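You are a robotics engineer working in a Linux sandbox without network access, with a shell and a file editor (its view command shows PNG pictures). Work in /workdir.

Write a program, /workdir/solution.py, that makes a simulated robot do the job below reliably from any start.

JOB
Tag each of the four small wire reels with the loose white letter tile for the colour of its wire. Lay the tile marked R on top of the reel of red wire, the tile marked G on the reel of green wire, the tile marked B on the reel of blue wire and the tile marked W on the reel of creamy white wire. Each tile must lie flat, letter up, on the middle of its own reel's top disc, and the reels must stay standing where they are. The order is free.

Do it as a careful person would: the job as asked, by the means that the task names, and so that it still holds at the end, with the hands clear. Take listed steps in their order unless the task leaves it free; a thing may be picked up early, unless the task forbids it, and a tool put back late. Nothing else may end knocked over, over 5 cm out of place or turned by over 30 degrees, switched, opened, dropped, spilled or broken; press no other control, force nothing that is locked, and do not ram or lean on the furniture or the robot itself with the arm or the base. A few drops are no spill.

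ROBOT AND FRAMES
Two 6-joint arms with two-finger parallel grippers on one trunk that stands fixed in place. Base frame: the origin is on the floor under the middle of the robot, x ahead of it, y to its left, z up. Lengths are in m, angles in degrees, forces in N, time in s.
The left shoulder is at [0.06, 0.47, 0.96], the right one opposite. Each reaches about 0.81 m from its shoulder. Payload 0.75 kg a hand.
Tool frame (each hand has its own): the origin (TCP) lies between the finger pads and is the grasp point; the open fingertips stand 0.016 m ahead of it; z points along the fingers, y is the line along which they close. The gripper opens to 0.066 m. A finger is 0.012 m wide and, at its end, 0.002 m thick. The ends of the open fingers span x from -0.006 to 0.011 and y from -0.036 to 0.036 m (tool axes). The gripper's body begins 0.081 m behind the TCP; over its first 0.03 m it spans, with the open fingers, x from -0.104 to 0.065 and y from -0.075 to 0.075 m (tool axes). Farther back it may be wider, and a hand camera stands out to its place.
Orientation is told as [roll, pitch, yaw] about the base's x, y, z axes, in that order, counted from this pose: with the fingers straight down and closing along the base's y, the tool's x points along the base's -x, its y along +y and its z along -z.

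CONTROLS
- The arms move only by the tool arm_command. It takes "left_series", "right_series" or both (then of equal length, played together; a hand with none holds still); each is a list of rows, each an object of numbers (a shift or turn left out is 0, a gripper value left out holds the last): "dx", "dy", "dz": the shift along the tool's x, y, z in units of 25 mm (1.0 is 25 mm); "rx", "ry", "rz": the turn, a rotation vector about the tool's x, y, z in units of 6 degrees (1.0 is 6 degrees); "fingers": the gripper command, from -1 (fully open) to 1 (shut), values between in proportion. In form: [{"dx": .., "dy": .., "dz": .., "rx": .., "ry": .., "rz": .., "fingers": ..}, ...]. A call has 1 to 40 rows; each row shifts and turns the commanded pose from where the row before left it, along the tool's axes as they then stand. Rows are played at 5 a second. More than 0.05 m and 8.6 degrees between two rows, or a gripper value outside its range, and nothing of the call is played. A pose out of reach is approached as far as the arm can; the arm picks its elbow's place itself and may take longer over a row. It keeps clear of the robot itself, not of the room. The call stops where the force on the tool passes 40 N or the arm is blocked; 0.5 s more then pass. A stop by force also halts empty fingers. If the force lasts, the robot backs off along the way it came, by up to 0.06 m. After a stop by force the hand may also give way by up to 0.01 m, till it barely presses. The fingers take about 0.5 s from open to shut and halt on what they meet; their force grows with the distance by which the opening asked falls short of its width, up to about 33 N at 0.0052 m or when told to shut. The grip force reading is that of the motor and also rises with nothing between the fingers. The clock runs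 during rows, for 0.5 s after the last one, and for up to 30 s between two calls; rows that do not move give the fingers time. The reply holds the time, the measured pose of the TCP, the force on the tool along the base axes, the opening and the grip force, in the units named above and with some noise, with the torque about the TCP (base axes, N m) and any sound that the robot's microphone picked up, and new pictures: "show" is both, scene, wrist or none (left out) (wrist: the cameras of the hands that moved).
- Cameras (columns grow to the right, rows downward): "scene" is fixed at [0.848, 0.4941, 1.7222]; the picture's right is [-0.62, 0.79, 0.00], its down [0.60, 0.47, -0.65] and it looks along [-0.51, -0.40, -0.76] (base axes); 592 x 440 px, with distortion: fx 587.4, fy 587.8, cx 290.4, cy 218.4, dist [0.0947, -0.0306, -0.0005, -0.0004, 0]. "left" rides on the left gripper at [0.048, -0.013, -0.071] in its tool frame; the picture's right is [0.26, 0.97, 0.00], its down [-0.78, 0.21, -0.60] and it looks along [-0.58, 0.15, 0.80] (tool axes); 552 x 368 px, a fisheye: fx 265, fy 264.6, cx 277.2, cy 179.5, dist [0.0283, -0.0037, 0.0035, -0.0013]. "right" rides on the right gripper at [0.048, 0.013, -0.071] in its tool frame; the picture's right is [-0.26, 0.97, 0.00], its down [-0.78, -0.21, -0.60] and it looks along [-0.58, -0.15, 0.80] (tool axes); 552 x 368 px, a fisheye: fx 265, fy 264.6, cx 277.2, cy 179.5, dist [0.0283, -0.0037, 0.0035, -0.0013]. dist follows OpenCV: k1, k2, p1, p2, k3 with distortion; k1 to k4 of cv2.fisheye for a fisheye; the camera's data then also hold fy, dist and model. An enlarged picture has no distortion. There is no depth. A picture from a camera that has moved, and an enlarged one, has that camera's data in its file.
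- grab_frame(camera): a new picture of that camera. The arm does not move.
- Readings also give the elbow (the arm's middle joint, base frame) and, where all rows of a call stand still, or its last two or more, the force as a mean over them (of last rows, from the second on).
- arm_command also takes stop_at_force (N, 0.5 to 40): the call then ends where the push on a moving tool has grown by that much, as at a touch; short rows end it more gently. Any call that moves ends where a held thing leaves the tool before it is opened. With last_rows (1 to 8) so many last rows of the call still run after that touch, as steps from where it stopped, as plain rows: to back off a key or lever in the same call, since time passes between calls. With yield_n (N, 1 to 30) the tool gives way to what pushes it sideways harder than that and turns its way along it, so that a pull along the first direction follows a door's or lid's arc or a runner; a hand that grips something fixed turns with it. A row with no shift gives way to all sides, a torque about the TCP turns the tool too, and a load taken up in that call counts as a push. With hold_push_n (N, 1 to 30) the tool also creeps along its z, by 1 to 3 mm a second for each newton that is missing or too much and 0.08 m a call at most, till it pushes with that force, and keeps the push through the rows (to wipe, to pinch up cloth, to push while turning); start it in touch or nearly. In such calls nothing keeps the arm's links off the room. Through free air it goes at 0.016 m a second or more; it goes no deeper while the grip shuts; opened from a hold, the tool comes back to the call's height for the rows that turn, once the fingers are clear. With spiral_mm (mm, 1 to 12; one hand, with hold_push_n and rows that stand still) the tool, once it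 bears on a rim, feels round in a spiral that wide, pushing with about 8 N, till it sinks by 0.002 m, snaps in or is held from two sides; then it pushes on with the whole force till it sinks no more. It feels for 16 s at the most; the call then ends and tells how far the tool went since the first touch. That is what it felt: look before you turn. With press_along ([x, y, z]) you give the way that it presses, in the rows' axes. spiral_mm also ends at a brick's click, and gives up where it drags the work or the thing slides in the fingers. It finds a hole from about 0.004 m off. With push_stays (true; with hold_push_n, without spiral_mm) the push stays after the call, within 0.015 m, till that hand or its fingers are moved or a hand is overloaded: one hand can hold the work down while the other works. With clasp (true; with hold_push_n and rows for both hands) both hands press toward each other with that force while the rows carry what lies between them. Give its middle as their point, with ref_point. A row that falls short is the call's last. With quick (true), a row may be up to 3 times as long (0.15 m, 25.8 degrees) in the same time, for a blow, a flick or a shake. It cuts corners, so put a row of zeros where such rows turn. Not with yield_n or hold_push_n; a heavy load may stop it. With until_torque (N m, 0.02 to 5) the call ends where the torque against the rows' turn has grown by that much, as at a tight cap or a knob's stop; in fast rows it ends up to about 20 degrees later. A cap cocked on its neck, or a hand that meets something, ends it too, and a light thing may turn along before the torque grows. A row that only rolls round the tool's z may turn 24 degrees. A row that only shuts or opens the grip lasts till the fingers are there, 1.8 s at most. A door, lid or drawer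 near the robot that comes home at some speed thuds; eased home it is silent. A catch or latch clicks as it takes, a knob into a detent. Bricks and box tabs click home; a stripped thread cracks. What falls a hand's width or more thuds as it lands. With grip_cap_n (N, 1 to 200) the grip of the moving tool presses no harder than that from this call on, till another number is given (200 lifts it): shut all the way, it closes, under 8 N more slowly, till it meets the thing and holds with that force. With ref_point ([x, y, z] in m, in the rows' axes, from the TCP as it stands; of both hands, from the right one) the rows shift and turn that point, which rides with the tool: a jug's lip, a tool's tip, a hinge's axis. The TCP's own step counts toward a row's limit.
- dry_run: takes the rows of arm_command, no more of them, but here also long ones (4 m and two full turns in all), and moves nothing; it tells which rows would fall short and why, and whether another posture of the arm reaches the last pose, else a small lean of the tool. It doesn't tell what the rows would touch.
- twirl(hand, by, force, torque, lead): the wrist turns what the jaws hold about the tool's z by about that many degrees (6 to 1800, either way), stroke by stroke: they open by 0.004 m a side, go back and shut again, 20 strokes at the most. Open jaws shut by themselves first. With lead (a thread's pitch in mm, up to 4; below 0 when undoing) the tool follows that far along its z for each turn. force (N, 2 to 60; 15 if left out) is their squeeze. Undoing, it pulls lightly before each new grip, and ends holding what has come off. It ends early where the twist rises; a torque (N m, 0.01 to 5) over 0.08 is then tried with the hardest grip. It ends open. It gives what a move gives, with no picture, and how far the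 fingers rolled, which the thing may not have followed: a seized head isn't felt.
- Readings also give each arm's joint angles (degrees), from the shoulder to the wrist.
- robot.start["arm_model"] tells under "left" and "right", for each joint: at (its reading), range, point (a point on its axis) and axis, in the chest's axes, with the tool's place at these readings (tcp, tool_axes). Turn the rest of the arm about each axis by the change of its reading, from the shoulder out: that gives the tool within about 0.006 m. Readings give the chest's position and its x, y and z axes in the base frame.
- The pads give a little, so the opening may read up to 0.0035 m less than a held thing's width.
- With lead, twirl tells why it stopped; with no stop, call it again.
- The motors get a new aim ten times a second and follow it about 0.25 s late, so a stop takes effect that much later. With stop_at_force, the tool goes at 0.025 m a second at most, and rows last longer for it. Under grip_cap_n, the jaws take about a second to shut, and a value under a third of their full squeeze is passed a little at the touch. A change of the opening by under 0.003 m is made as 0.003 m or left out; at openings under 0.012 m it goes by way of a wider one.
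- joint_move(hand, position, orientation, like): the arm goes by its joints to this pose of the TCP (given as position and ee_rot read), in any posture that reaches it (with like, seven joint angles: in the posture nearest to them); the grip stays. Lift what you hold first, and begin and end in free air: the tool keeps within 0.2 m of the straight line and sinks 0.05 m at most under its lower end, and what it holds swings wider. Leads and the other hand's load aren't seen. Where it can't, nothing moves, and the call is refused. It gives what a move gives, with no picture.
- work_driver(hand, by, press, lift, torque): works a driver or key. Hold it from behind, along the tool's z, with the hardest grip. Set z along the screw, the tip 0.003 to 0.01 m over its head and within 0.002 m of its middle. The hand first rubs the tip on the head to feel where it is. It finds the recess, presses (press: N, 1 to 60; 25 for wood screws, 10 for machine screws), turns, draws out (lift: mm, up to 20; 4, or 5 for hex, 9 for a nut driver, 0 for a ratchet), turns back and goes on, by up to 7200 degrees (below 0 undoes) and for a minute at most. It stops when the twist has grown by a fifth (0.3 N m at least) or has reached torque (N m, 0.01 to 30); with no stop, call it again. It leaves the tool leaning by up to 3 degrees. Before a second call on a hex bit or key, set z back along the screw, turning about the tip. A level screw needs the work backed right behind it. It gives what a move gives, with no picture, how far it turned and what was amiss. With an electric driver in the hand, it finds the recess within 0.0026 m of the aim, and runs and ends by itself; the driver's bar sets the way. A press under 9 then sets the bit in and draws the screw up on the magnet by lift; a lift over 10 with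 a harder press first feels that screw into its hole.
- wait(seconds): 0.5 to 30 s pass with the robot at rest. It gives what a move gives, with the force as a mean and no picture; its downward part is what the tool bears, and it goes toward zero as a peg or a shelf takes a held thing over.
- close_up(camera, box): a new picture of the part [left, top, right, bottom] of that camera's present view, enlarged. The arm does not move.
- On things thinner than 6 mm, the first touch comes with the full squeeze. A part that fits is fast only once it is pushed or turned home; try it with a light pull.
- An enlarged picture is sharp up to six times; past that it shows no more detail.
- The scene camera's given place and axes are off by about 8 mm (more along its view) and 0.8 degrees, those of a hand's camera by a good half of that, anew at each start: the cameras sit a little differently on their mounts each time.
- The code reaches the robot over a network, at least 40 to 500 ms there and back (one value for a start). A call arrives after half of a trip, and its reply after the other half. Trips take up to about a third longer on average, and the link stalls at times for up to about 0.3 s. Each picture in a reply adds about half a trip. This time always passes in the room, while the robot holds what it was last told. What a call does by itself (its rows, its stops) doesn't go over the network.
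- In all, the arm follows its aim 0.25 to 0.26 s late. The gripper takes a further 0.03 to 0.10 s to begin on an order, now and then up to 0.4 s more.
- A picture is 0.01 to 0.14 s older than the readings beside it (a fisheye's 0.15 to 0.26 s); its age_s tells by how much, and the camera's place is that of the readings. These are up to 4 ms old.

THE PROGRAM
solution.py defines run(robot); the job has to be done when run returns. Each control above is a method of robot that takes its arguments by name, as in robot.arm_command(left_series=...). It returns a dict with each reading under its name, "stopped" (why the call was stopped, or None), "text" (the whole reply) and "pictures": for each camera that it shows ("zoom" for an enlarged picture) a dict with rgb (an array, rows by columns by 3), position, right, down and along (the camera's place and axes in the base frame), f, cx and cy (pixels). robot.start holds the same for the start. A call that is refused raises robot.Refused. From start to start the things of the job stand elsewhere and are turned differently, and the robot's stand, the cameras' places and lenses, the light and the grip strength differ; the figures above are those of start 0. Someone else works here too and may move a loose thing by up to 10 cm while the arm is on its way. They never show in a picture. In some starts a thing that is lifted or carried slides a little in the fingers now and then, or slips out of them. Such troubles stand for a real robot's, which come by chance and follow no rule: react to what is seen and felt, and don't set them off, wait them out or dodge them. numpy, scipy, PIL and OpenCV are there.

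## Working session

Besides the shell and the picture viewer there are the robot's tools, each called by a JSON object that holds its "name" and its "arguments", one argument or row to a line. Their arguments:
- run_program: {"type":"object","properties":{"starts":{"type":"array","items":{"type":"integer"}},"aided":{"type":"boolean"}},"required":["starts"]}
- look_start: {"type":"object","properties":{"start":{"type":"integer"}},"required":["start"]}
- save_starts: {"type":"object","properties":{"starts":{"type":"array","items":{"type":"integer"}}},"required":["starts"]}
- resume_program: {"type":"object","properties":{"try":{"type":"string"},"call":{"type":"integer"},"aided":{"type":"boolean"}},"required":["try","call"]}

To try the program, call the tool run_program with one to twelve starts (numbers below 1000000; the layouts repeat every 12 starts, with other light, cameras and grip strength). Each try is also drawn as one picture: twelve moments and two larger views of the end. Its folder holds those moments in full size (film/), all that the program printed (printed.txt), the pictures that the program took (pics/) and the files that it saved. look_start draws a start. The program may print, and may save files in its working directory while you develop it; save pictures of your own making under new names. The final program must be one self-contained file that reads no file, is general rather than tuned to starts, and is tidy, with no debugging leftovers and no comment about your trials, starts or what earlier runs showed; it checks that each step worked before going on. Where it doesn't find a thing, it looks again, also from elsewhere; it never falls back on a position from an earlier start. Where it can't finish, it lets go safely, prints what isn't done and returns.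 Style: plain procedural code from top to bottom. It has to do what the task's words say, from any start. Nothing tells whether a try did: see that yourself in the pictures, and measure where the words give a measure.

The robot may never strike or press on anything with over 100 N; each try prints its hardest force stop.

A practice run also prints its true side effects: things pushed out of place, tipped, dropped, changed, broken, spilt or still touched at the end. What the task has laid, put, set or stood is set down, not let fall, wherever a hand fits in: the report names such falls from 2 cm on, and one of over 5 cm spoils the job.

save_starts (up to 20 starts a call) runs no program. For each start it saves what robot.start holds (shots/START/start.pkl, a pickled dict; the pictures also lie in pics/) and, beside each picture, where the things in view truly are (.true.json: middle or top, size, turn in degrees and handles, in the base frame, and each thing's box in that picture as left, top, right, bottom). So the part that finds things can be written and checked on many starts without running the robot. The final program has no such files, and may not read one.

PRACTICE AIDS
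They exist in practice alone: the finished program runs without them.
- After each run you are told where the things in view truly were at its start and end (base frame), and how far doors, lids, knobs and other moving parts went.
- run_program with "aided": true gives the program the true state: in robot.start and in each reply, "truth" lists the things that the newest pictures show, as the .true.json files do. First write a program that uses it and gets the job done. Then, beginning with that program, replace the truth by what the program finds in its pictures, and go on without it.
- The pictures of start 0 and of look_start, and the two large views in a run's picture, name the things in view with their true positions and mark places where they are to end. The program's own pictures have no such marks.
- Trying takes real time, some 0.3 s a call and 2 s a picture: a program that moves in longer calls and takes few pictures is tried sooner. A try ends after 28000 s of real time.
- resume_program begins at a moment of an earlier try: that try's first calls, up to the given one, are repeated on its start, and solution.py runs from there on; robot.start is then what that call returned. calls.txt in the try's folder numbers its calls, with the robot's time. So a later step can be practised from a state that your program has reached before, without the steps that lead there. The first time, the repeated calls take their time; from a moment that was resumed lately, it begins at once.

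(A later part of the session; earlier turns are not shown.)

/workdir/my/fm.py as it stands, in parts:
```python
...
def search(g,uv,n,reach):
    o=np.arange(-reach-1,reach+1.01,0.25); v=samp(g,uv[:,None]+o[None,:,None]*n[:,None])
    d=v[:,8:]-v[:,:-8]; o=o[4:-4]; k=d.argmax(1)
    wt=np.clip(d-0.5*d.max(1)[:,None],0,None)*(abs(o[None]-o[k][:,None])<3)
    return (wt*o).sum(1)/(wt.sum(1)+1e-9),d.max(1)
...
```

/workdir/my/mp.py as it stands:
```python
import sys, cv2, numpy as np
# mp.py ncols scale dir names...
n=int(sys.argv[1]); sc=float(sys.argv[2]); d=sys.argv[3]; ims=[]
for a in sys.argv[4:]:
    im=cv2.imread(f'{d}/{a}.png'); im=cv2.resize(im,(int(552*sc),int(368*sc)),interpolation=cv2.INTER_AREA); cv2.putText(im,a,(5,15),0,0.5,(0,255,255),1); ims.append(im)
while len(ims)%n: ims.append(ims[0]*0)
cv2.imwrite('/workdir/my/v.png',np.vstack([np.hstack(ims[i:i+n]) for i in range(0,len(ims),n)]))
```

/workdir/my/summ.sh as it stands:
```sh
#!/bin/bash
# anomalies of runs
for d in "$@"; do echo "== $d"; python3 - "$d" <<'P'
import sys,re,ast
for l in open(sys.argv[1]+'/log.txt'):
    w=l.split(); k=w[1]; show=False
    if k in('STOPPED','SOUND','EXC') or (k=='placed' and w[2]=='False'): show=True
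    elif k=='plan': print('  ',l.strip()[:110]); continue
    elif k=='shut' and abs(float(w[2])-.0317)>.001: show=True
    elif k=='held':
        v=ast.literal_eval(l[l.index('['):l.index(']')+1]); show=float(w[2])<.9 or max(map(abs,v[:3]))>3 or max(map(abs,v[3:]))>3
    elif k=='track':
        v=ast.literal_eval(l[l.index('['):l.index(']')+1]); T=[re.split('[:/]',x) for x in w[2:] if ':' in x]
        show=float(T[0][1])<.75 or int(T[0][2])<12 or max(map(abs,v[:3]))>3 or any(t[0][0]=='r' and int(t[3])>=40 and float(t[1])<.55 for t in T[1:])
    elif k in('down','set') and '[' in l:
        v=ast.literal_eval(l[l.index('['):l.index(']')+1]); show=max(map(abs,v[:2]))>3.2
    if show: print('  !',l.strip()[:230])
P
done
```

View /workdir/my/v.png

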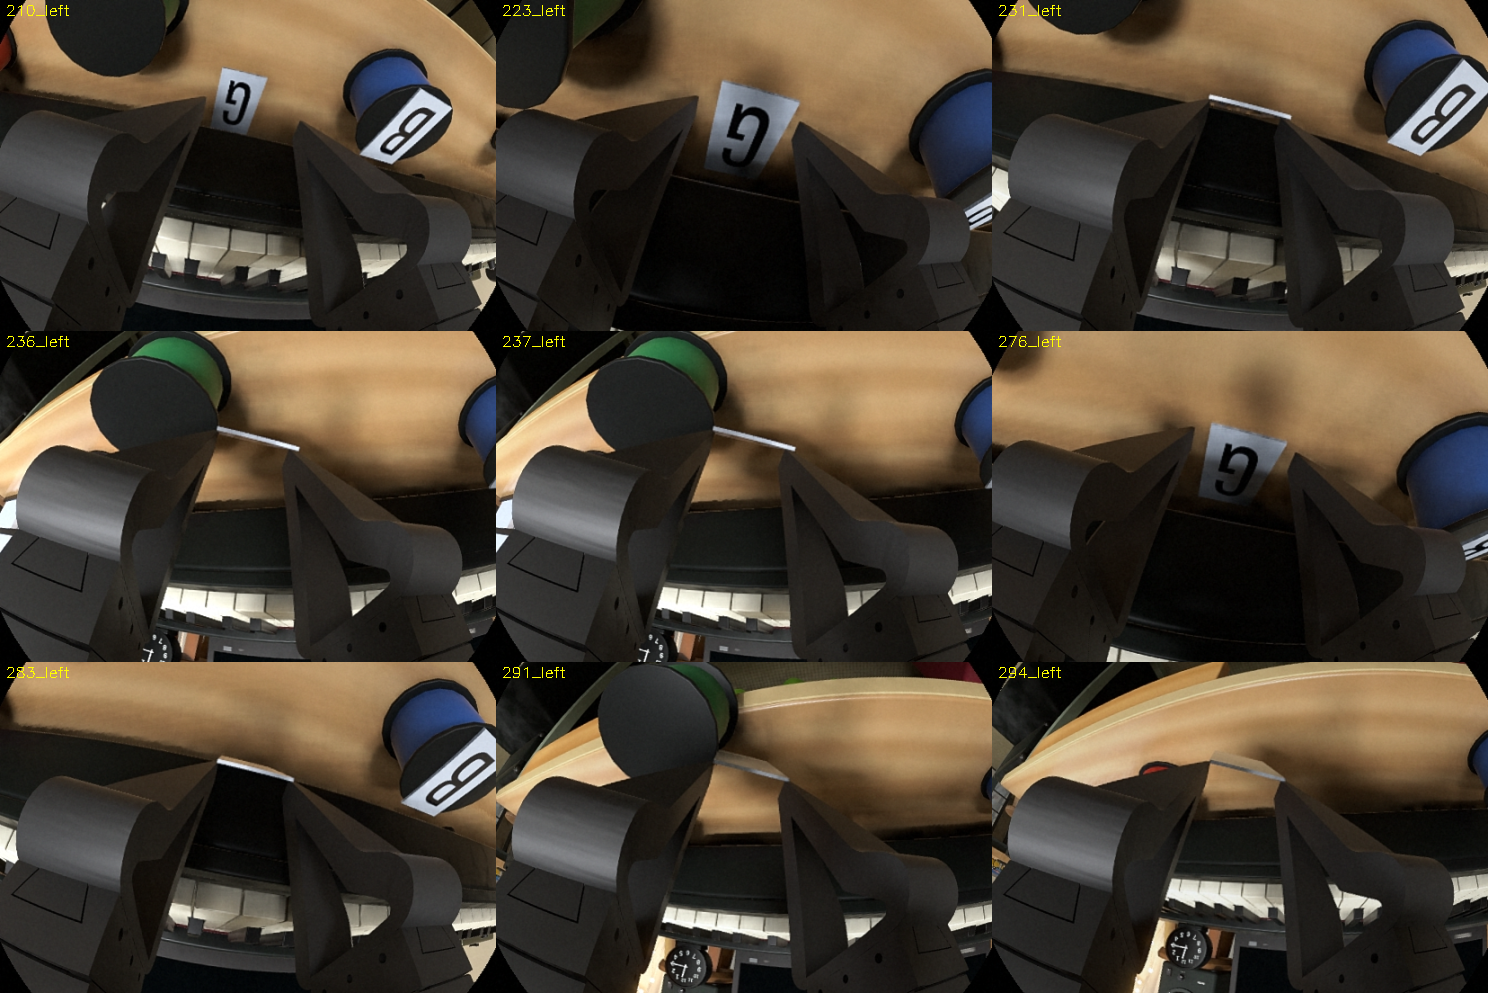

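```bash
cd /workdir; my/summ.sh runs/016_start121 runs/016_start123 runs/016_start124 | cut -c1-190; for s in 121 123 124; do echo == $s; grep MAP runs/016_start$s/log.txt | cut -c1-200; done
```

```text
== runs/016_start121
   #22 plan G left 0.3608 (0.361 -0.2731 6 0.044 None)
   #56 plan W left 0.9999 (0.9926 -50.42 6 0.044 None)
  ! #80 STOPPED stopped in row 6 (left hand): the held thing left the tool; the commanded pose is now the measured one | clock: 173.9 left_position: [0.3642, 0.3268, 0.7897] left_ee_rot: [-1
  ! #80 placed False 0.0104
   #153 plan R right 2.278 (2.278 -0.04798 6 0.044 None)
   #188 plan B left 10.63 (10.59 45 4 0 [19.1, -46.2, 0.0, 0.0, 0.0, 0.0])
   #218 plan B left 3.33 (3.279 -77.92 6 0.044 None)
== runs/016_start123
   #22 plan R right 3.5 (3.693 -9.744 12 0.04 None)
  ! #29 track tR:0.21/7/96 rR:0.98/29/66 rG:0.98/25/60 [2.7, 1.5, 0.9, 0.0, -0.2, -0.0]
  ! #29 placed False 0.0399
   #45 plan W left 5.896 (5.895 -0 12 0 [-25.5, 25.5, 0.0, 0.0, 0.0, 0.0])
   #73 plan W left 0.4532 (0.4576 40.95 6 0.044 None)
   #107 plan B left 5.744 (6.051 -0 12 0 [9.2, -22.2, 0.0, 0.0, 0.0, 0.0])
   #135 plan B left 1.394 (1.394 0.03172 12 0.04 None)
   #170 plan G right 9.343 (9.336 -0 12 0 [8.5, 8.5, 0.0, 0.0, 0.0, 0.0])
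   #196 plan G right 4.828 (4.833 -88.49 -0 0.044 None)
  ! #220 track rG:0.96/15/48 [-3.5, -6.1, -0.8, -0.7, 0.2, -0.6]
== runs/016_start124
   #22 plan R right 5.057 (5.167 -0 12 0 [-8.5, -8.5, 0.0, 0.0, 0.0, 0.0])
   #48 plan R right 1.43 (1.423 0.5571 12 0.04 None)
  ! #61 down -0.0025 [1.0, 4.0, 0.8, 1.0, -0.2, -0.0] [0.7, 0.3, 8.4]
  ! #63 down -0.0015 [0.9, 3.9, 0.5, 0.4, -0.3, 0.1] [1.3, 1.4, 9.2]
  ! #64 shut 0.0014
  ! #64 shut 0.0014
  ! #64 shut 0.0014
  ! #64 placed False 0.0014
   #74 plan R right 3.36 (3.415 0.9647 6 0.044 None)
  ! #95 STOPPED stopped in row 4 (right hand): the held thing left the tool; the commanded pose is now the measured one | clock: 205.1 left_position: [0.2571, 0.4006, 0.9817] left_ee_rot: [-
  ! #95 placed False 0.02
   #104 plan W left 5.103 (5.02 -23.44 12 0.04 None)
  ! #128 track rW:1.00/3/26 [-0.9, -0.9, -0.2, -0.2, 0.1, -0.0]
  ! #129 placed False 0.0313
   #147 plan W left 6.501 (6.547 22.5 12 0 [-8.5, -8.5, 0.0, 0.0, 0.0, 0.0])
   #173 plan W left 4.459 (4.334 -23.45 6 0.037 None)
   #209 plan R right 8.246 (8.496 22.5 4 0 [0.0, 36.0, 0.0, 0.0, 0.0, 0.0])
   #237 plan R right 7.962 None
   #241 plan R right 8.702 None
   #245 plan R right 8.6 (8.241 -0 12 0 [13.8, 33.3, 0.0, 0.0, 0.0, 0.0])
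  ! #249 track tR:0.72/21/79 rG:0.89/44/110 rR:0.87/34/83 [-0.1, 0.3, -0.3, 0.1, -0.3, -0.3]
  ! #253 track tR:0.67/17/55 rG:0.92/26/71 rR:0.90/13/52 [-0.5, 0.0, 0.3, 0.6, -0.4, -0.4]
   #262 plan R right 8.39 (8.249 45 4 0 [13.8, 33.3, 0.0, 0.0, 0.0, 0.0])
  ! #266 track tR:0.73/15/71 rG:0.00/0/0 rR:0.96/50/109 [-0.5, 1.4, -1.2, -0.4, -0.1, -0.3]
   #295 plan R right 1.869 (2.21 -8.529 12 0.044 None)
  ! #311 STOPPED stopped in row 2 (right hand): the held thing left the tool; the commanded pose is now the measured one | clock: 675.0 left_position: [0.2585, 0.4031, 0.9791] left_ee_rot: [
  ! #311 placed False 0.012
   #320 plan R right 3.783 (3.782 -9.193 6 0.044 None)
   #355 plan G left 9.717 (10.33 45 4 0 [-4.6, 11.1, 0.0, 0.0, 0.0, 0.0])
   #383 plan G right 4.227 (4.911 0.6815 6 0.04 None)
   #420 plan B left 7.856 (8.465 -0 4 0 [-0.0, -24.0, 0.0, 0.0, 0.0, 0.0])
   #447 plan B left 1.526 (1.358 1.039 6 0.04 None)
== 121
#20 MAP tB(0.309,0.150,-78) tW(0.322,0.240,130) tG(0.327,0.062,-0) tR(0.332,-0.068,-0) rW(0.380,0.362) rB(0.380,0.177) rG(0.370,-0.008) rR(0.334,-0.159) edge 0.288 box -0.238
#54 MAP tB(0.309,0.150,-78) tR(0.332,-0.069,0) tW(0.322,0.240,129) tG(0.370,-0.008,0^) rW(0.380,0.362) rB(0.380,0.176) rG(0.370,-0.009) rR(0.333,-0.157) edge 0.288 box -0.238
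#151 MAP tW?(0.365,0.331,164) tB(0.309,0.150,-78) tG(0.370,-0.008,-0^) tR(0.332,-0.068,-0) rW(0.381,0.363) rB(0.380,0.177) rR(0.334,-0.158) rG(0.370,-0.008) edge 0.288 box -0.238
#185 MAP tW?(0.365,0.331,164) tB(0.309,0.150,-78) tG(0.370,-0.008,-0^) tR(0.334,-0.158,-1^) rW(0.381,0.363) rB(0.380,0.177) rR(0.334,-0.158) rG(0.370,-0.009) edge 0.288 box -0.238
#216 MAP tW?(0.365,0.331,164) tR(0.334,-0.158,-1^) tB(0.328,0.100,-78) tG(0.370,-0.008,1^) rW(0.381,0.363) rR(0.334,-0.158) rG(0.370,-0.009) rB(0.380,0.176) edge 0.288 box -0.238
#251 MAP tW?(0.365,0.331,164) tR(0.334,-0.158,-1^) tG(0.370,-0.009,0^) tB(0.381,0.176,-17^) rW(0.381,0.363) rR(0.334,-0.158) rB(0.380,0.176) rG(0.370,-0.008) edge 0.288 box -0.238
#330 MAP tW?(0.365,0.331,164) tB(0.381,0.176,-18^) tR(0.335,-0.158,-1^) tG(0.370,-0.008,0^) rB(0.380,0.176) rW(0.381,0.362) rR(0.333,-0.158) rG(0.370,-0.009) edge 0.288 box -0.238
== 123
#20 MAP tB(0.380,0.063,-0) tW(0.402,0.197,40) tG(0.364,-0.011,91) tR(0.429,-0.137,-10) rW(0.391,0.304) rB(0.388,0.125) rG(0.436,-0.056) rR(0.403,-0.218) edge 0.338 box -0.290
#42 MAP tW(0.402,0.197,40) tR(0.487,-0.191,-11) tG(0.364,-0.011,91) tB(0.380,0.064,-1) rW(0.391,0.304) rB(0.388,0.125) rG(0.436,-0.056) rR(0.403,-0.217) edge 0.338 box -0.290
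#71 MAP tR(0.487,-0.191,-11) tG(0.364,-0.011,91) tW(0.377,0.225,41) tB(0.380,0.062,-0) rG(0.436,-0.056) rR(0.403,-0.217) rW(0.391,0.304) rB(0.388,0.126) edge 0.338 box -0.290
#105 MAP tR(0.487,-0.191,-11) tG(0.364,-0.011,91) tB(0.380,0.062,-0) tW(0.390,0.304,25^) rG(0.436,-0.056) rR(0.403,-0.217) rB(0.388,0.127) rW(0.391,0.303) edge 0.338 box -0.290
#133 MAP tR(0.487,-0.191,-11) tW(0.390,0.304,25^) tB(0.387,0.041,0) tG(0.364,-0.011,91) rG(0.436,-0.056) rR(0.403,-0.217) rW(0.391,0.303) rB(0.388,0.125) edge 0.338 box -0.290
#167 MAP tR(0.487,-0.191,-11) tW(0.390,0.304,25^) tG(0.364,-0.011,91) tB(0.389,0.127,-0^) rR(0.403,-0.217) rW(0.391,0.303) rB(0.388,0.125) rG(0.436,-0.057) edge 0.338 box -0.290
#194 MAP tR(0.487,-0.191,-11) tW(0.390,0.304,25^) tB(0.389,0.127,-0^) tG(0.373,-0.001,92) rR(0.403,-0.217) rW(0.391,0.303) rB(0.388,0.125) rG(0.436,-0.057) edge 0.338 box -0.290
#231 MAP tW(0.390,0.304,25^) tB(0.389,0.127,-0^) tG(0.435,-0.055,-178^) tR(0.487,-0.192,-11) rW(0.391,0.303) rB(0.388,0.125) rR(0.403,-0.218) rG(0.436,-0.056) edge 0.338 box -0.290
#239 MAP tW(0.390,0.304,25^) tB(0.389,0.127,-0^) tG(0.435,-0.055,-178^) tR(0.487,-0.191,-11) rB(0.388,0.125) rW(0.391,0.303) rR(0.403,-0.217) rG(0.436,-0.056) edge 0.338 box -0.290
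== 124
#20 MAP tW(0.341,0.217,-23) tB(0.329,0.061,0) tG(0.330,0.007,0) tR(0.336,-0.123,1) rB(0.323,0.119) rW(0.337,0.298) rG(0.353,-0.050) rR(0.378,-0.191) edge 0.290 box -0.294
#46 MAP tW(0.341,0.217,-23) tR(0.332,-0.129,1) tG(0.330,0.007,1) tB(0.329,0.062,0) rB(0.323,0.119) rW(0.337,0.298) rR(0.343,-0.222) rG(0.353,-0.051) edge 0.290 box -0.294
#72 MAP tW(0.341,0.217,-23) tR(0.331,-0.125,1) tG(0.330,0.007,1) tB(0.329,0.062,1) rB(0.323,0.119) rW(0.337,0.298) rG(0.353,-0.051) rR(0.343,-0.222) edge 0.290 box -0.294
#101 MAP tW(0.341,0.217,-23) tG(0.330,0.007,1) tB(0.329,0.063,0) tR(0.332,-0.173,-9) rB(0.323,0.119) rW(0.337,0.298) rG(0.353,-0.051) rR(0.343,-0.223) edge 0.290 box -0.294
#145 MAP tG(0.330,0.007,1) tB(0.329,0.063,0) tR(0.332,-0.173,-9) tW(0.340,0.217,-24) rG(0.353,-0.051) rR(0.343,-0.223) rW(0.337,0.298) rB(0.323,0.119) edge 0.290 box -0.294
#171 MAP tG(0.330,0.007,1) tB(0.329,0.063,0) tR(0.332,-0.173,-9) tW(0.334,0.211,-23) rG(0.353,-0.051) rR(0.343,-0.223) rW(0.337,0.298) rB(0.323,0.119) edge 0.290 box -0.294
#206 MAP tG(0.330,0.007,1) tB(0.329,0.063,0) tR(0.332,-0.173,-9) tW(0.337,0.299,-9^) rG(0.353,-0.051) rR(0.343,-0.223) rB(0.323,0.119) rW(0.337,0.298) edge 0.290 box -0.294
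#235 MAP tG(0.330,0.007,1) tB(0.329,0.063,0) tW(0.337,0.299,-9^) tR(0.331,-0.172,-9) rG(0.353,-0.051) rB(0.323,0.119) rW(0.337,0.298) rR(0.344,-0.224) edge 0.290 box -0.294
#239 MAP tG(0.330,0.007,1) tW(0.337,0.299,-9^) tR(0.331,-0.172,-9) tB(0.329,0.061,1) rG(0.353,-0.051) rB(0.323,0.119) rW(0.337,0.298) rR(0.344,-0.223) edge 0.290 box -0.294
#243 MAP tG(0.330,0.007,1) tW(0.337,0.299,-9^) tR(0.331,-0.172,-9) tB(0.329,0.061,1) rG(0.353,-0.051) rB(0.323,0.119) rW(0.337,0.298) rR(0.344,-0.223) edge 0.290 box -0.294
#260 MAP tG(0.330,0.007,1) tW(0.337,0.299,-9^) tB(0.329,0.061,1) tR(0.331,-0.171,-9) rB(0.323,0.119) rW(0.337,0.298) rR(0.344,-0.223) rG(0.353,-0.051) edge 0.290 box -0.294
#293 MAP tG(0.330,0.007,1) tW(0.337,0.299,-9^) tB(0.329,0.061,1) tR(0.339,-0.138,-9) rB(0.323,0.119) rW(0.337,0.298) rR(0.344,-0.223) rG(0.353,-0.052) edge 0.290 box -0.294
#318 MAP tG(0.330,0.007,1) tW(0.337,0.299,-9^) tR(0.333,-0.140,-9) tB(0.329,0.061,1) rB(0.323,0.119) rW(0.337,0.298) rR(0.344,-0.223) rG(0.353,-0.052) edge 0.290 box -0.294
#352 MAP tW(0.337,0.299,-9^) tG(0.330,0.005,1) tB(0.329,0.061,1) tR(0.344,-0.223,5^) rB(0.323,0.119) rW(0.337,0.298) rR(0.344,-0.223) rG(0.353,-0.051) edge 0.290 box -0.294
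#380 MAP tW(0.337,0.299,-9^) tR(0.344,-0.223,5^) tG(0.326,0.017,1) tB(0.329,0.060,1) rW(0.337,0.298) rR(0.344,-0.223) rG(0.353,-0.051) rB(0.322,0.117) edge 0.290 box -0.294
#417 MAP tW(0.337,0.299,-9^) tR(0.344,-0.223,5^) tG(0.353,-0.053,0^) tB(0.329,0.060,1) rW(0.337,0.298) rR(0.344,-0.223) rG(0.353,-0.051) rB(0.322,0.118) edge 0.290 box -0.294
#445 MAP tW(0.337,0.299,-9^) tR(0.344,-0.223,5^) tG(0.353,-0.053,0^) tB(0.328,0.035,1) rW(0.337,0.298) rR(0.344,-0.223) rG(0.353,-0.051) rB(0.322,0.117) edge 0.290 box -0.294
#479 MAP tW(0.337,0.299,-9^) tR(0.344,-0.223,5^) tG(0.353,-0.053,0^) tB(0.323,0.117,1^) rW(0.337,0.298) rR(0.344,-0.223) rG(0.353,-0.051) rB(0.323,0.118) edge 0.290 box -0.294
#484 MAP tW(0.337,0.299,-9^) tR(0.344,-0.223,5^) tB(0.323,0.117,1^) tG(0.354,-0.052,0^) rR(0.344,-0.223) rG(0.353,-0.051) rB(0.323,0.118) rW(0.337,0.298) edge 0.290 box -0.294
```

```bash
cd /workdir; awk '{split($1,a,"#"); if (a[2]>=66 && a[2]<=92) print}' runs/016_start121/log.txt | cut -c1-200; ls runs/016_start121/pics | grep png | sed -n 28,50p | tr '\n' ' '; echo; ls runs/016_start123/pics | grep png | sed -n 12,24p | tr '\n' ' '; awk '{split($1,a,"#"); if (a[2]>=22 && a[2]<=48) print}' runs/016_start124/log.txt | cut -c1-200;  ls runs/016_start124/pics | grep png | sed -n 12,24p | tr '\n' ' '
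```

```text
#67 track tW:1.00/35/96 tB:0.00/0/0 rB:0.65/33/116 [0.2, -0.2, -0.0, 0.0, 0.0, -0.0]
#67 down 0.004 [-0.1, 0.2, 4.3, -0.1, 0.3, 0.0] [-4.5, 2.3, 7.1]
#69 track tW:1.00/35/96 tB:0.00/0/0 rB:0.70/35/116 [-0.2, 0.0, 0.2, -0.0, -0.1, 0.0]
#69 down -0.0025 [0.6, 0.4, -0.5, 0.1, -0.2, -0.6] [-2.4, 4.2, 18.2]
#70 shut 0.0314
#70 shut 0.0314
#70 shut 0.0314
#75 held 1 0 0 [1.5, -2.0, 1.1, 0.2, -0.4, 0.2] 0.6333
#75 look left rW:0.75/20 tNone:1.00/10 [0.6, 4.9, -1.7, 0.8, 0.2, -1.6] [-0.4, 0.3, -0.1, -0.7, 0.5, -1.2]
#80 STOPPED stopped in row 6 (left hand): the held thing left the tool; the commanded pose is now the measured one | clock: 173.9 left_position: [0.3642, 0.3268, 0.7897] left_ee_rot: [-1.0, -6.6, -14.
#80 placed False 0.0104
#86 look left rW:0.85/37 rB:1.00/30 tB:0.99/35 tNone:1.00/32 [0.1, 3.3, -2.0, 1.0, 0.2, -1.4] [-0.1, 0.4, -0.1, -1.0, 0.3, -0.8]
#88 look left rW:0.85/40 rB:1.00/26 tB:1.00/35 [-0.7, 3.2, 0.1, 1.3, -0.3, -1.3] [0.2, 0.0, -0.0, -1.5, 0.4, -0.2]
#90 look left rB:0.98/17 rW:0.78/27 tB:1.00/27 [1.5, 2.5, -1.5, 0.7, 0.1, -1.7] [-0.2, 0.4, 0.0, -1.0, -0.2, -1.0]
#92 look left rW:0.88/43 rB:0.96/38 tB:1.00/32 rG:0.91/12 [-0.8, 3.1, 1.3, 1.5, -0.4, -1.1] [0.4, -0.2, 0.1, -1.7, 0.3, 0.3]
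086_left.png 088_left.png 095_left.png 108_left.png 111_left.png 113_left.png 116_left.png 118_left.png 121_left.png 123_left.png 125_left.png 128_left.png 130_left.png 132_left.png 135_left.png 138_left.png 140_left.png 143_left.png 145_left.png 147_left.png 150_left.png 152_left.png 154_left.png 
030_right.png 034_right.png 036_right.png 039_right.png 047_right.png 050_right.png 052_right.png 056_right.png 060_left.png 065_left.png 067_left.png 069_left.png 072_left.png #22 look right rG:1.00/26 tR:1.00/35 tG:1.00/27 tB:1.00/18 rR:0.75/21 [-2.5, 0.4, -0.3, 3.0, 0.8, 1.0] [-0.3, -0.9, 1.1, 1.8, -2.4, -1.8]
#22 plan R right 5.057 (5.167 -0 12 0 [-8.5, -8.5, 0.0, 0.0, 0.0, 0.0])
#26 track tR:1.00/35/96 rG:1.00/44/99 rR:0.97/24/62 [-0.7, 0.2, -0.2, 0.2, -0.1, -0.0]
#26 down 0.052 [-0.6, 0.6, 53.2, 0.7, -0.2, -0.1] [0.5, 3.7, 6.2]
#28 track tR:1.00/26/85 rG:0.95/39/93 rR:0.96/14/48 [0.0, -0.1, -0.1, 0.1, 0.1, 0.0]
#28 down 0.035 [0.1, -1.6, 34.7, -0.2, 0.1, -0.2] [-7.0, -9.9, 4.8]
#30 track tR:1.00/17/72 rG:0.89/28/72 rR:0.93/8/28 [-0.0, 0.1, -0.2, -0.1, -0.2, -0.0]
#30 down 0.02 [-0.0, 0.8, 18.7, -0.3, 0.0, 0.1] [-5.7, -9.3, 5.9]
#32 track tR:1.00/17/67 rG:0.87/21/61 rR:0.93/7/27 [-0.1, 0.3, 0.0, -0.2, -0.0, 0.0]
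#32 down 0.01 [0.4, 1.4, 11.0, 0.1, -0.4, 0.3] [1.3, 3.4, 5.8]
#34 track tR:1.00/17/61 rG:0.94/17/52 rR:1.00/4/21 [-0.1, 0.0, -0.0, 0.2, -0.1, 0.1]
#34 down 0.004 [-1.2, -1.4, 3.5, -0.1, 0.2, -0.1] [-2.5, -1.9, 6.1]
#36 track tR:1.00/17/57 rG:0.92/17/51 rR:1.00/4/21 [-2.0, -3.0, 0.1, -0.0, -0.0, -0.1]
#36 down -0.0025 [-0.7, -0.3, -0.2, 0.5, -0.2, -0.0] [-6.3, -7.0, 9.6]
#38 slid [3.3, 2.5, -0.1, 0.2, -0.6, -0.1] [10.3, 13.8, -2.5]
#46 look right rR:0.94/32 rG:1.00/34 tR:1.00/35 tG:1.00/25 tB:1.00/18 [-2.8, 0.3, 0.2, 2.8, 0.9, 1.0] [-0.3, -0.9, 1.0, 1.9, -2.2, -1.8]
#46 MAP tW(0.341,0.217,-23) tR(0.332,-0.129,1) tG(0.330,0.007,1) tB(0.329,0.062,0) rB(0.323,0.119) rW(0.337,0.298) rR(0.343,-0.222) rG(0.353,-0.051) edge 0.290 box -0.294
#48 look right rR:0.95/20 rG:0.98/22 tR:1.00/35 tG:1.00/28 tB:1.00/18 [-2.7, 0.3, -0.1, 2.9, 0.9, 0.9] [-0.4, -0.9, 1.0, 1.9, -2.4, -1.9]
#48 plan R right 1.43 (1.423 0.5571 12 0.04 None)
030_right.png 035_right.png 038_right.png 040_right.png 043_right.png 045_right.png 047_right.png 060_right.png 063_right.png 066_right.png 069_right.png 071_right.png 073_right.png 
```

```bash
cd /workdir; mkdir -p my/tmp; rm -f my/tmp/*; for n in 088 095 108 111 113; do cp runs/016_start121/pics/${n}_left.png my/tmp/a$n.png; done; for n in 047 050; do cp runs/016_start123/pics/${n}_right.png my/tmp/b$n.png; done;  for n in 047 060; do cp runs/016_start124/pics/${n}_right.png my/tmp/c$n.png; done; python3 my/mp.py 3 0.9 my/tmp a088 a095 a108 a111 a113 b047 b050 c047 c060
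```

```text
(no output)
```

View /workdir/my/v.png

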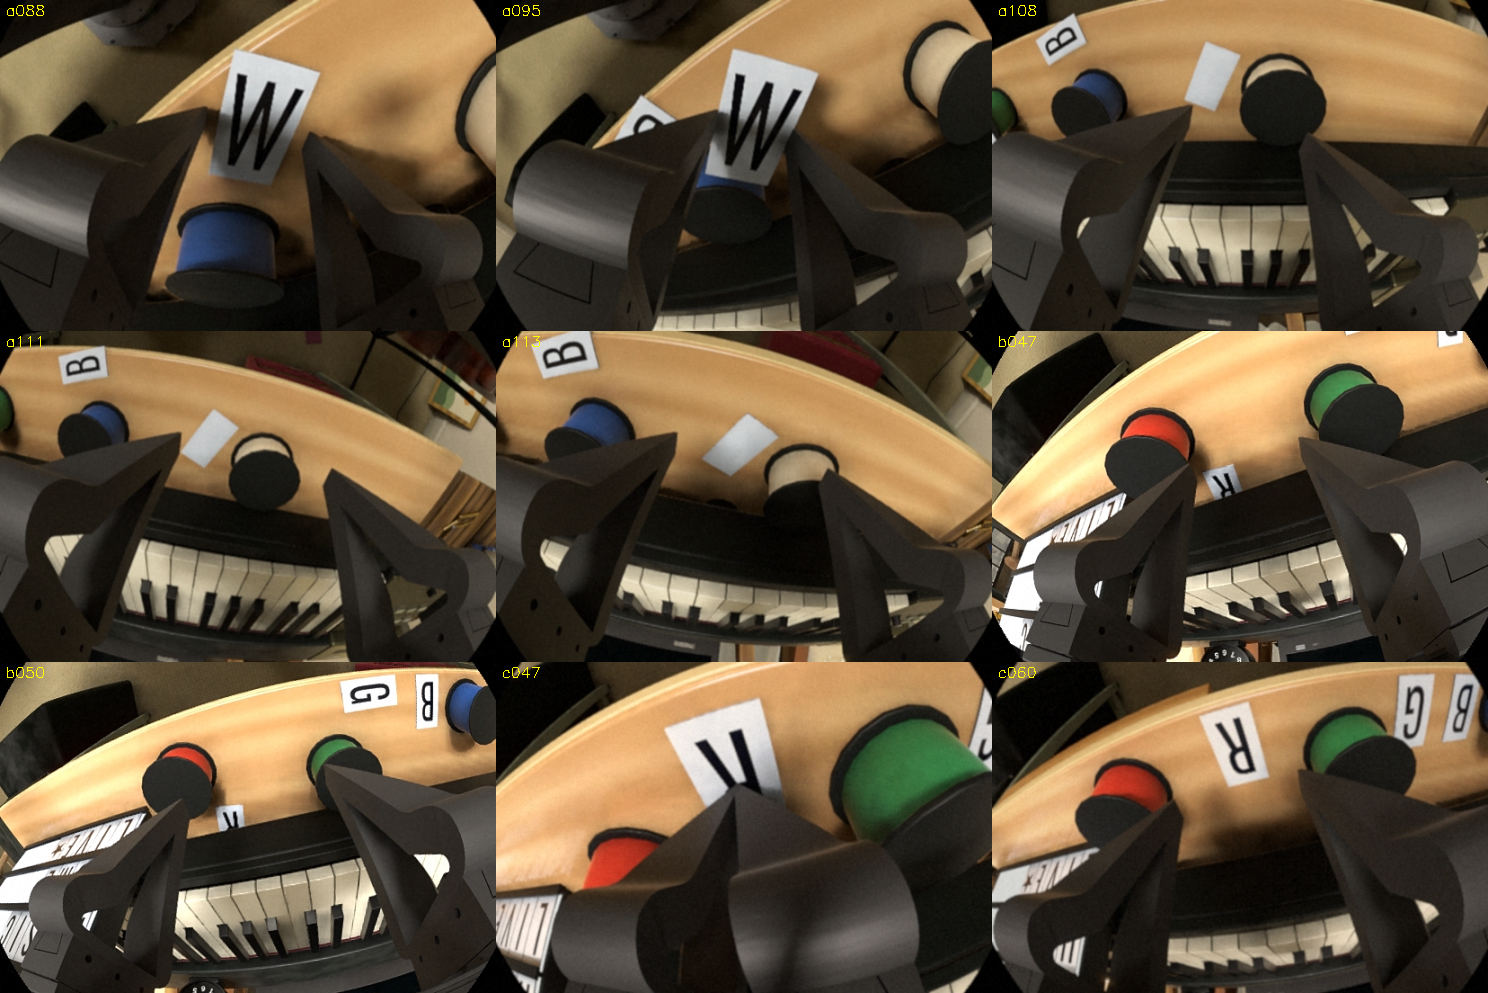

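```bash
cd /workdir; cat > my/t21.py <<'E'
import re,glob,sys,numpy as np
n=0
for d in sorted(glob.glob('runs/0*')):
    try: L=open(d+'/log.txt').read().split('\n')
    except: continue
    if not any(' MAP ' in l for l in L): continue
    n+=1
    prev=None; acted=set(); slip=0
    for l in L:
        w=l.split()
        if len(w)<2: continue
        if w[1]=='plan': cur=w[2]; sl='None)' not in l and 'None' not in l
        if w[1]=='slid' or (w[1]=='shut' and float(w[2])>.02): acted.add('t'+cur)
        if w[1]=='STOPPED' and 'left the tool' in l:
            m=re.search(r'\((left|right) hand',l).group(1); p=re.search(m+r'_position: (\[[^\]]*\])',l)
            print('   slip',d,w[0],p and p.group(1))
        if w[1]=='MAP':
            M={a:(float(x),float(y)) for a,q,x,y in re.findall(r'([tr][RGBW])(\??)\(([-\d.]+),([-\d.]+)',l) if not q}
            e=float(w[w.index('edge')+1]) if 'edge' in w else 0
            if prev:
                for k in M:
                    if k in prev and k not in acted:
                        v=np.subtract(M[k],prev[k])
                        if np.linalg.norm(v)>.012: print('MOVE',d,w[0],k,np.round(v*1000),round(np.linalg.norm(v)*1000),'depth %.0f->%.0f'%((prev[k][0]-e)*1000,(M[k][0]-e)*1000))
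            prev={**(prev or {}),**M}; acted=set(k for k in acted if k not in M)
print(n)
E
python3 my/t21.py; cat my/t20.py
```

```text
   slip runs/012_start3 #36 None
   slip runs/013_start100 #232 [0.3208, 0.0366, 0.7906]
   slip runs/013_start102 #37 [0.3193, 0.1166, 0.777]
MOVE runs/013_start105 #137 tR [ 58. -58.] 82 depth 63->121
   slip runs/014_start108 #41 [0.3614, 0.0687, 0.7772]
   slip runs/014_start109 #72 [0.3197, 0.2383, 0.7614]
   slip runs/014_start109 #201 [0.3192, 0.1069, 0.7641]
   slip runs/014_start111 #100 [0.3848, 0.0365, 0.762]
   slip runs/014_start111 #248 None
MOVE runs/014_start116 #194 tG [ 0. 14.] 14 depth 39->39
MOVE runs/014_start116 #334 tG [92. 13.] 93 depth 39->131
MOVE runs/015_start114 #105 tR [ 64. -18.] 66 depth 44->108
MOVE runs/015_start116 #171 tR [ 51. -40.] 65 depth 67->118
MOVE runs/015_start116 #230 rW [   9. -344.] 344 depth 47->56
MOVE runs/015_start116 #279 rW [ -9. 344.] 344 depth 56->47
   slip runs/016_start121 #80 [0.3642, 0.3268, 0.7897]
MOVE runs/016_start123 #42 tR [ 58. -54.] 79 depth 91->149
MOVE runs/016_start124 #46 rR [-35. -31.] 47 depth 88->53
   slip runs/016_start124 #95 None
   slip runs/016_start124 #311 None
   slip runs/016_start126 #79 [0.3491, 0.285, 0.7899]
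   slip runs/016_start129 #74 [0.4021, 0.0624, 0.7774]
MOVE runs/016_start130 #76 tG [89.  8.] 89 depth 41->130
MOVE runs/016_start130 #224 rG [-30. -42.] 52 depth 57->27
44
exec(open('/workdir/my/t11.py').read().split("def solve")[0].replace("exec(open('/workdir/my/t10.py').read().split(\"","") if False else open('/workdir/my/t10.py').read().split("def solve")[0])
src=open('/workdir/my/t11.py').read(); exec(src[src.index('def picture'):src.index('def solve(scene')])
def case(seed):
    rng=np.random.default_rng(seed); s=seed%12; scene,hands=true_scene(s)
    start=pickle.load(open(f'/workdir/shots/{s}/start.pkl','rb'))
    for h in hands:
        h['lens']=view_of(start['pictures'][h['side']]); h['mount']=inverse(read_hand(start,h['side']))@h['lens']['pose']
    n=rng.choice(list('RGBW')); t=scene['tile'][n]
    for m in 'RGBW':
        if m!=n and rng.random()<.5: del scene['tile'][m]
    for _ in range(1000):
        a=rng.uniform(0,2*np.pi); sh=rng.uniform(.03,.1)*np.array([np.cos(a),np.sin(a),0,0,0,0]); sh[5]=rng.choice([0,rng.uniform(-1.5,1.5)])
        P=nudged(t['pose'],sh); x=inward(scene['board'],P[:3,3])[0]; pts=inward(scene['board'],outward(P,TILE_POINTS))
        if .012<x<.136 and tile_gaps(scene,t,sh).min()>0 and not np.any((pts[:,0]>.093)&(pts[:,1]<scene['box'])): break
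    t['pose']=P
    return scene,hands,n
def solve1(scene,hands,n):
    out=[];log=[]
    for _ in range(6):
        p=choose_plan(scene,hands,[scene['tile'][m] for m in scene['tile'] if m==n] )
        if not p and len(scene['tile'])>1:
            for m in list(scene['tile']):
                if m!=n: del scene['tile'][m]
            continue
        t=scene['tile'][n]
        if not p: log.append((t['pose'],None)); return False,out,log
        log.append((t['pose'],p)); g=p['pose']; pts=outward(g,hand_points(p['opening']))
        out.append('%s c%.1f y%.0f l%.0f furn%.0f reel%.0f %s'%(p['hand']['side'][0],p['cost'],yaw_of(g)/DEG,lean_of(g)/DEG,1e3*furniture_gap(scene,pts),1e3*min(gap_to(r,pts).min() for r in scene['reel'].values()),'' if p['shift'] is None else (p['shift'][:2]*1e3).round()))
        if p['shift'] is None: return True,out,log
        t['pose']=nudged(t['pose'],p['shift']*.85)
    return False,out,log
if __name__=='__main__':
    seeds=range(int(sys.argv[2]),int(sys.argv[3])) if sys.argv[2]!='-' else list(map(int,sys.argv[3:]))
    ims=[]; bad=[]; t0=time.time(); steps=[]
    for seed in seeds:
        scene,hands,n=case(seed); t1=time.time(); ok,out,log=solve1(scene,hands,n); steps.append(len(out))
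        if not ok or len(out)>2 or any(float(o.split()[1][1:])>14 for o in out) or sys.argv[2]=='-':
            print(seed,n,'OK' if ok else 'FAIL',inward(scene['board'],log[0][0][:3,3])[:2].round(3),'t%.0f'%(time.time()-t1),' | '.join(out),flush=True)
        if not ok or sys.argv[2]=='-':
            ims.append(picture(scene,log)); cv2.putText(ims[-1],str(seed),(5,20),0,0.7,(0,0,0),2)
        if not ok: bad.append(seed)
    print('bad',bad,np.bincount(steps),time.time()-t0)
    if ims: mont(ims[:14],2,sys.argv[1])
```

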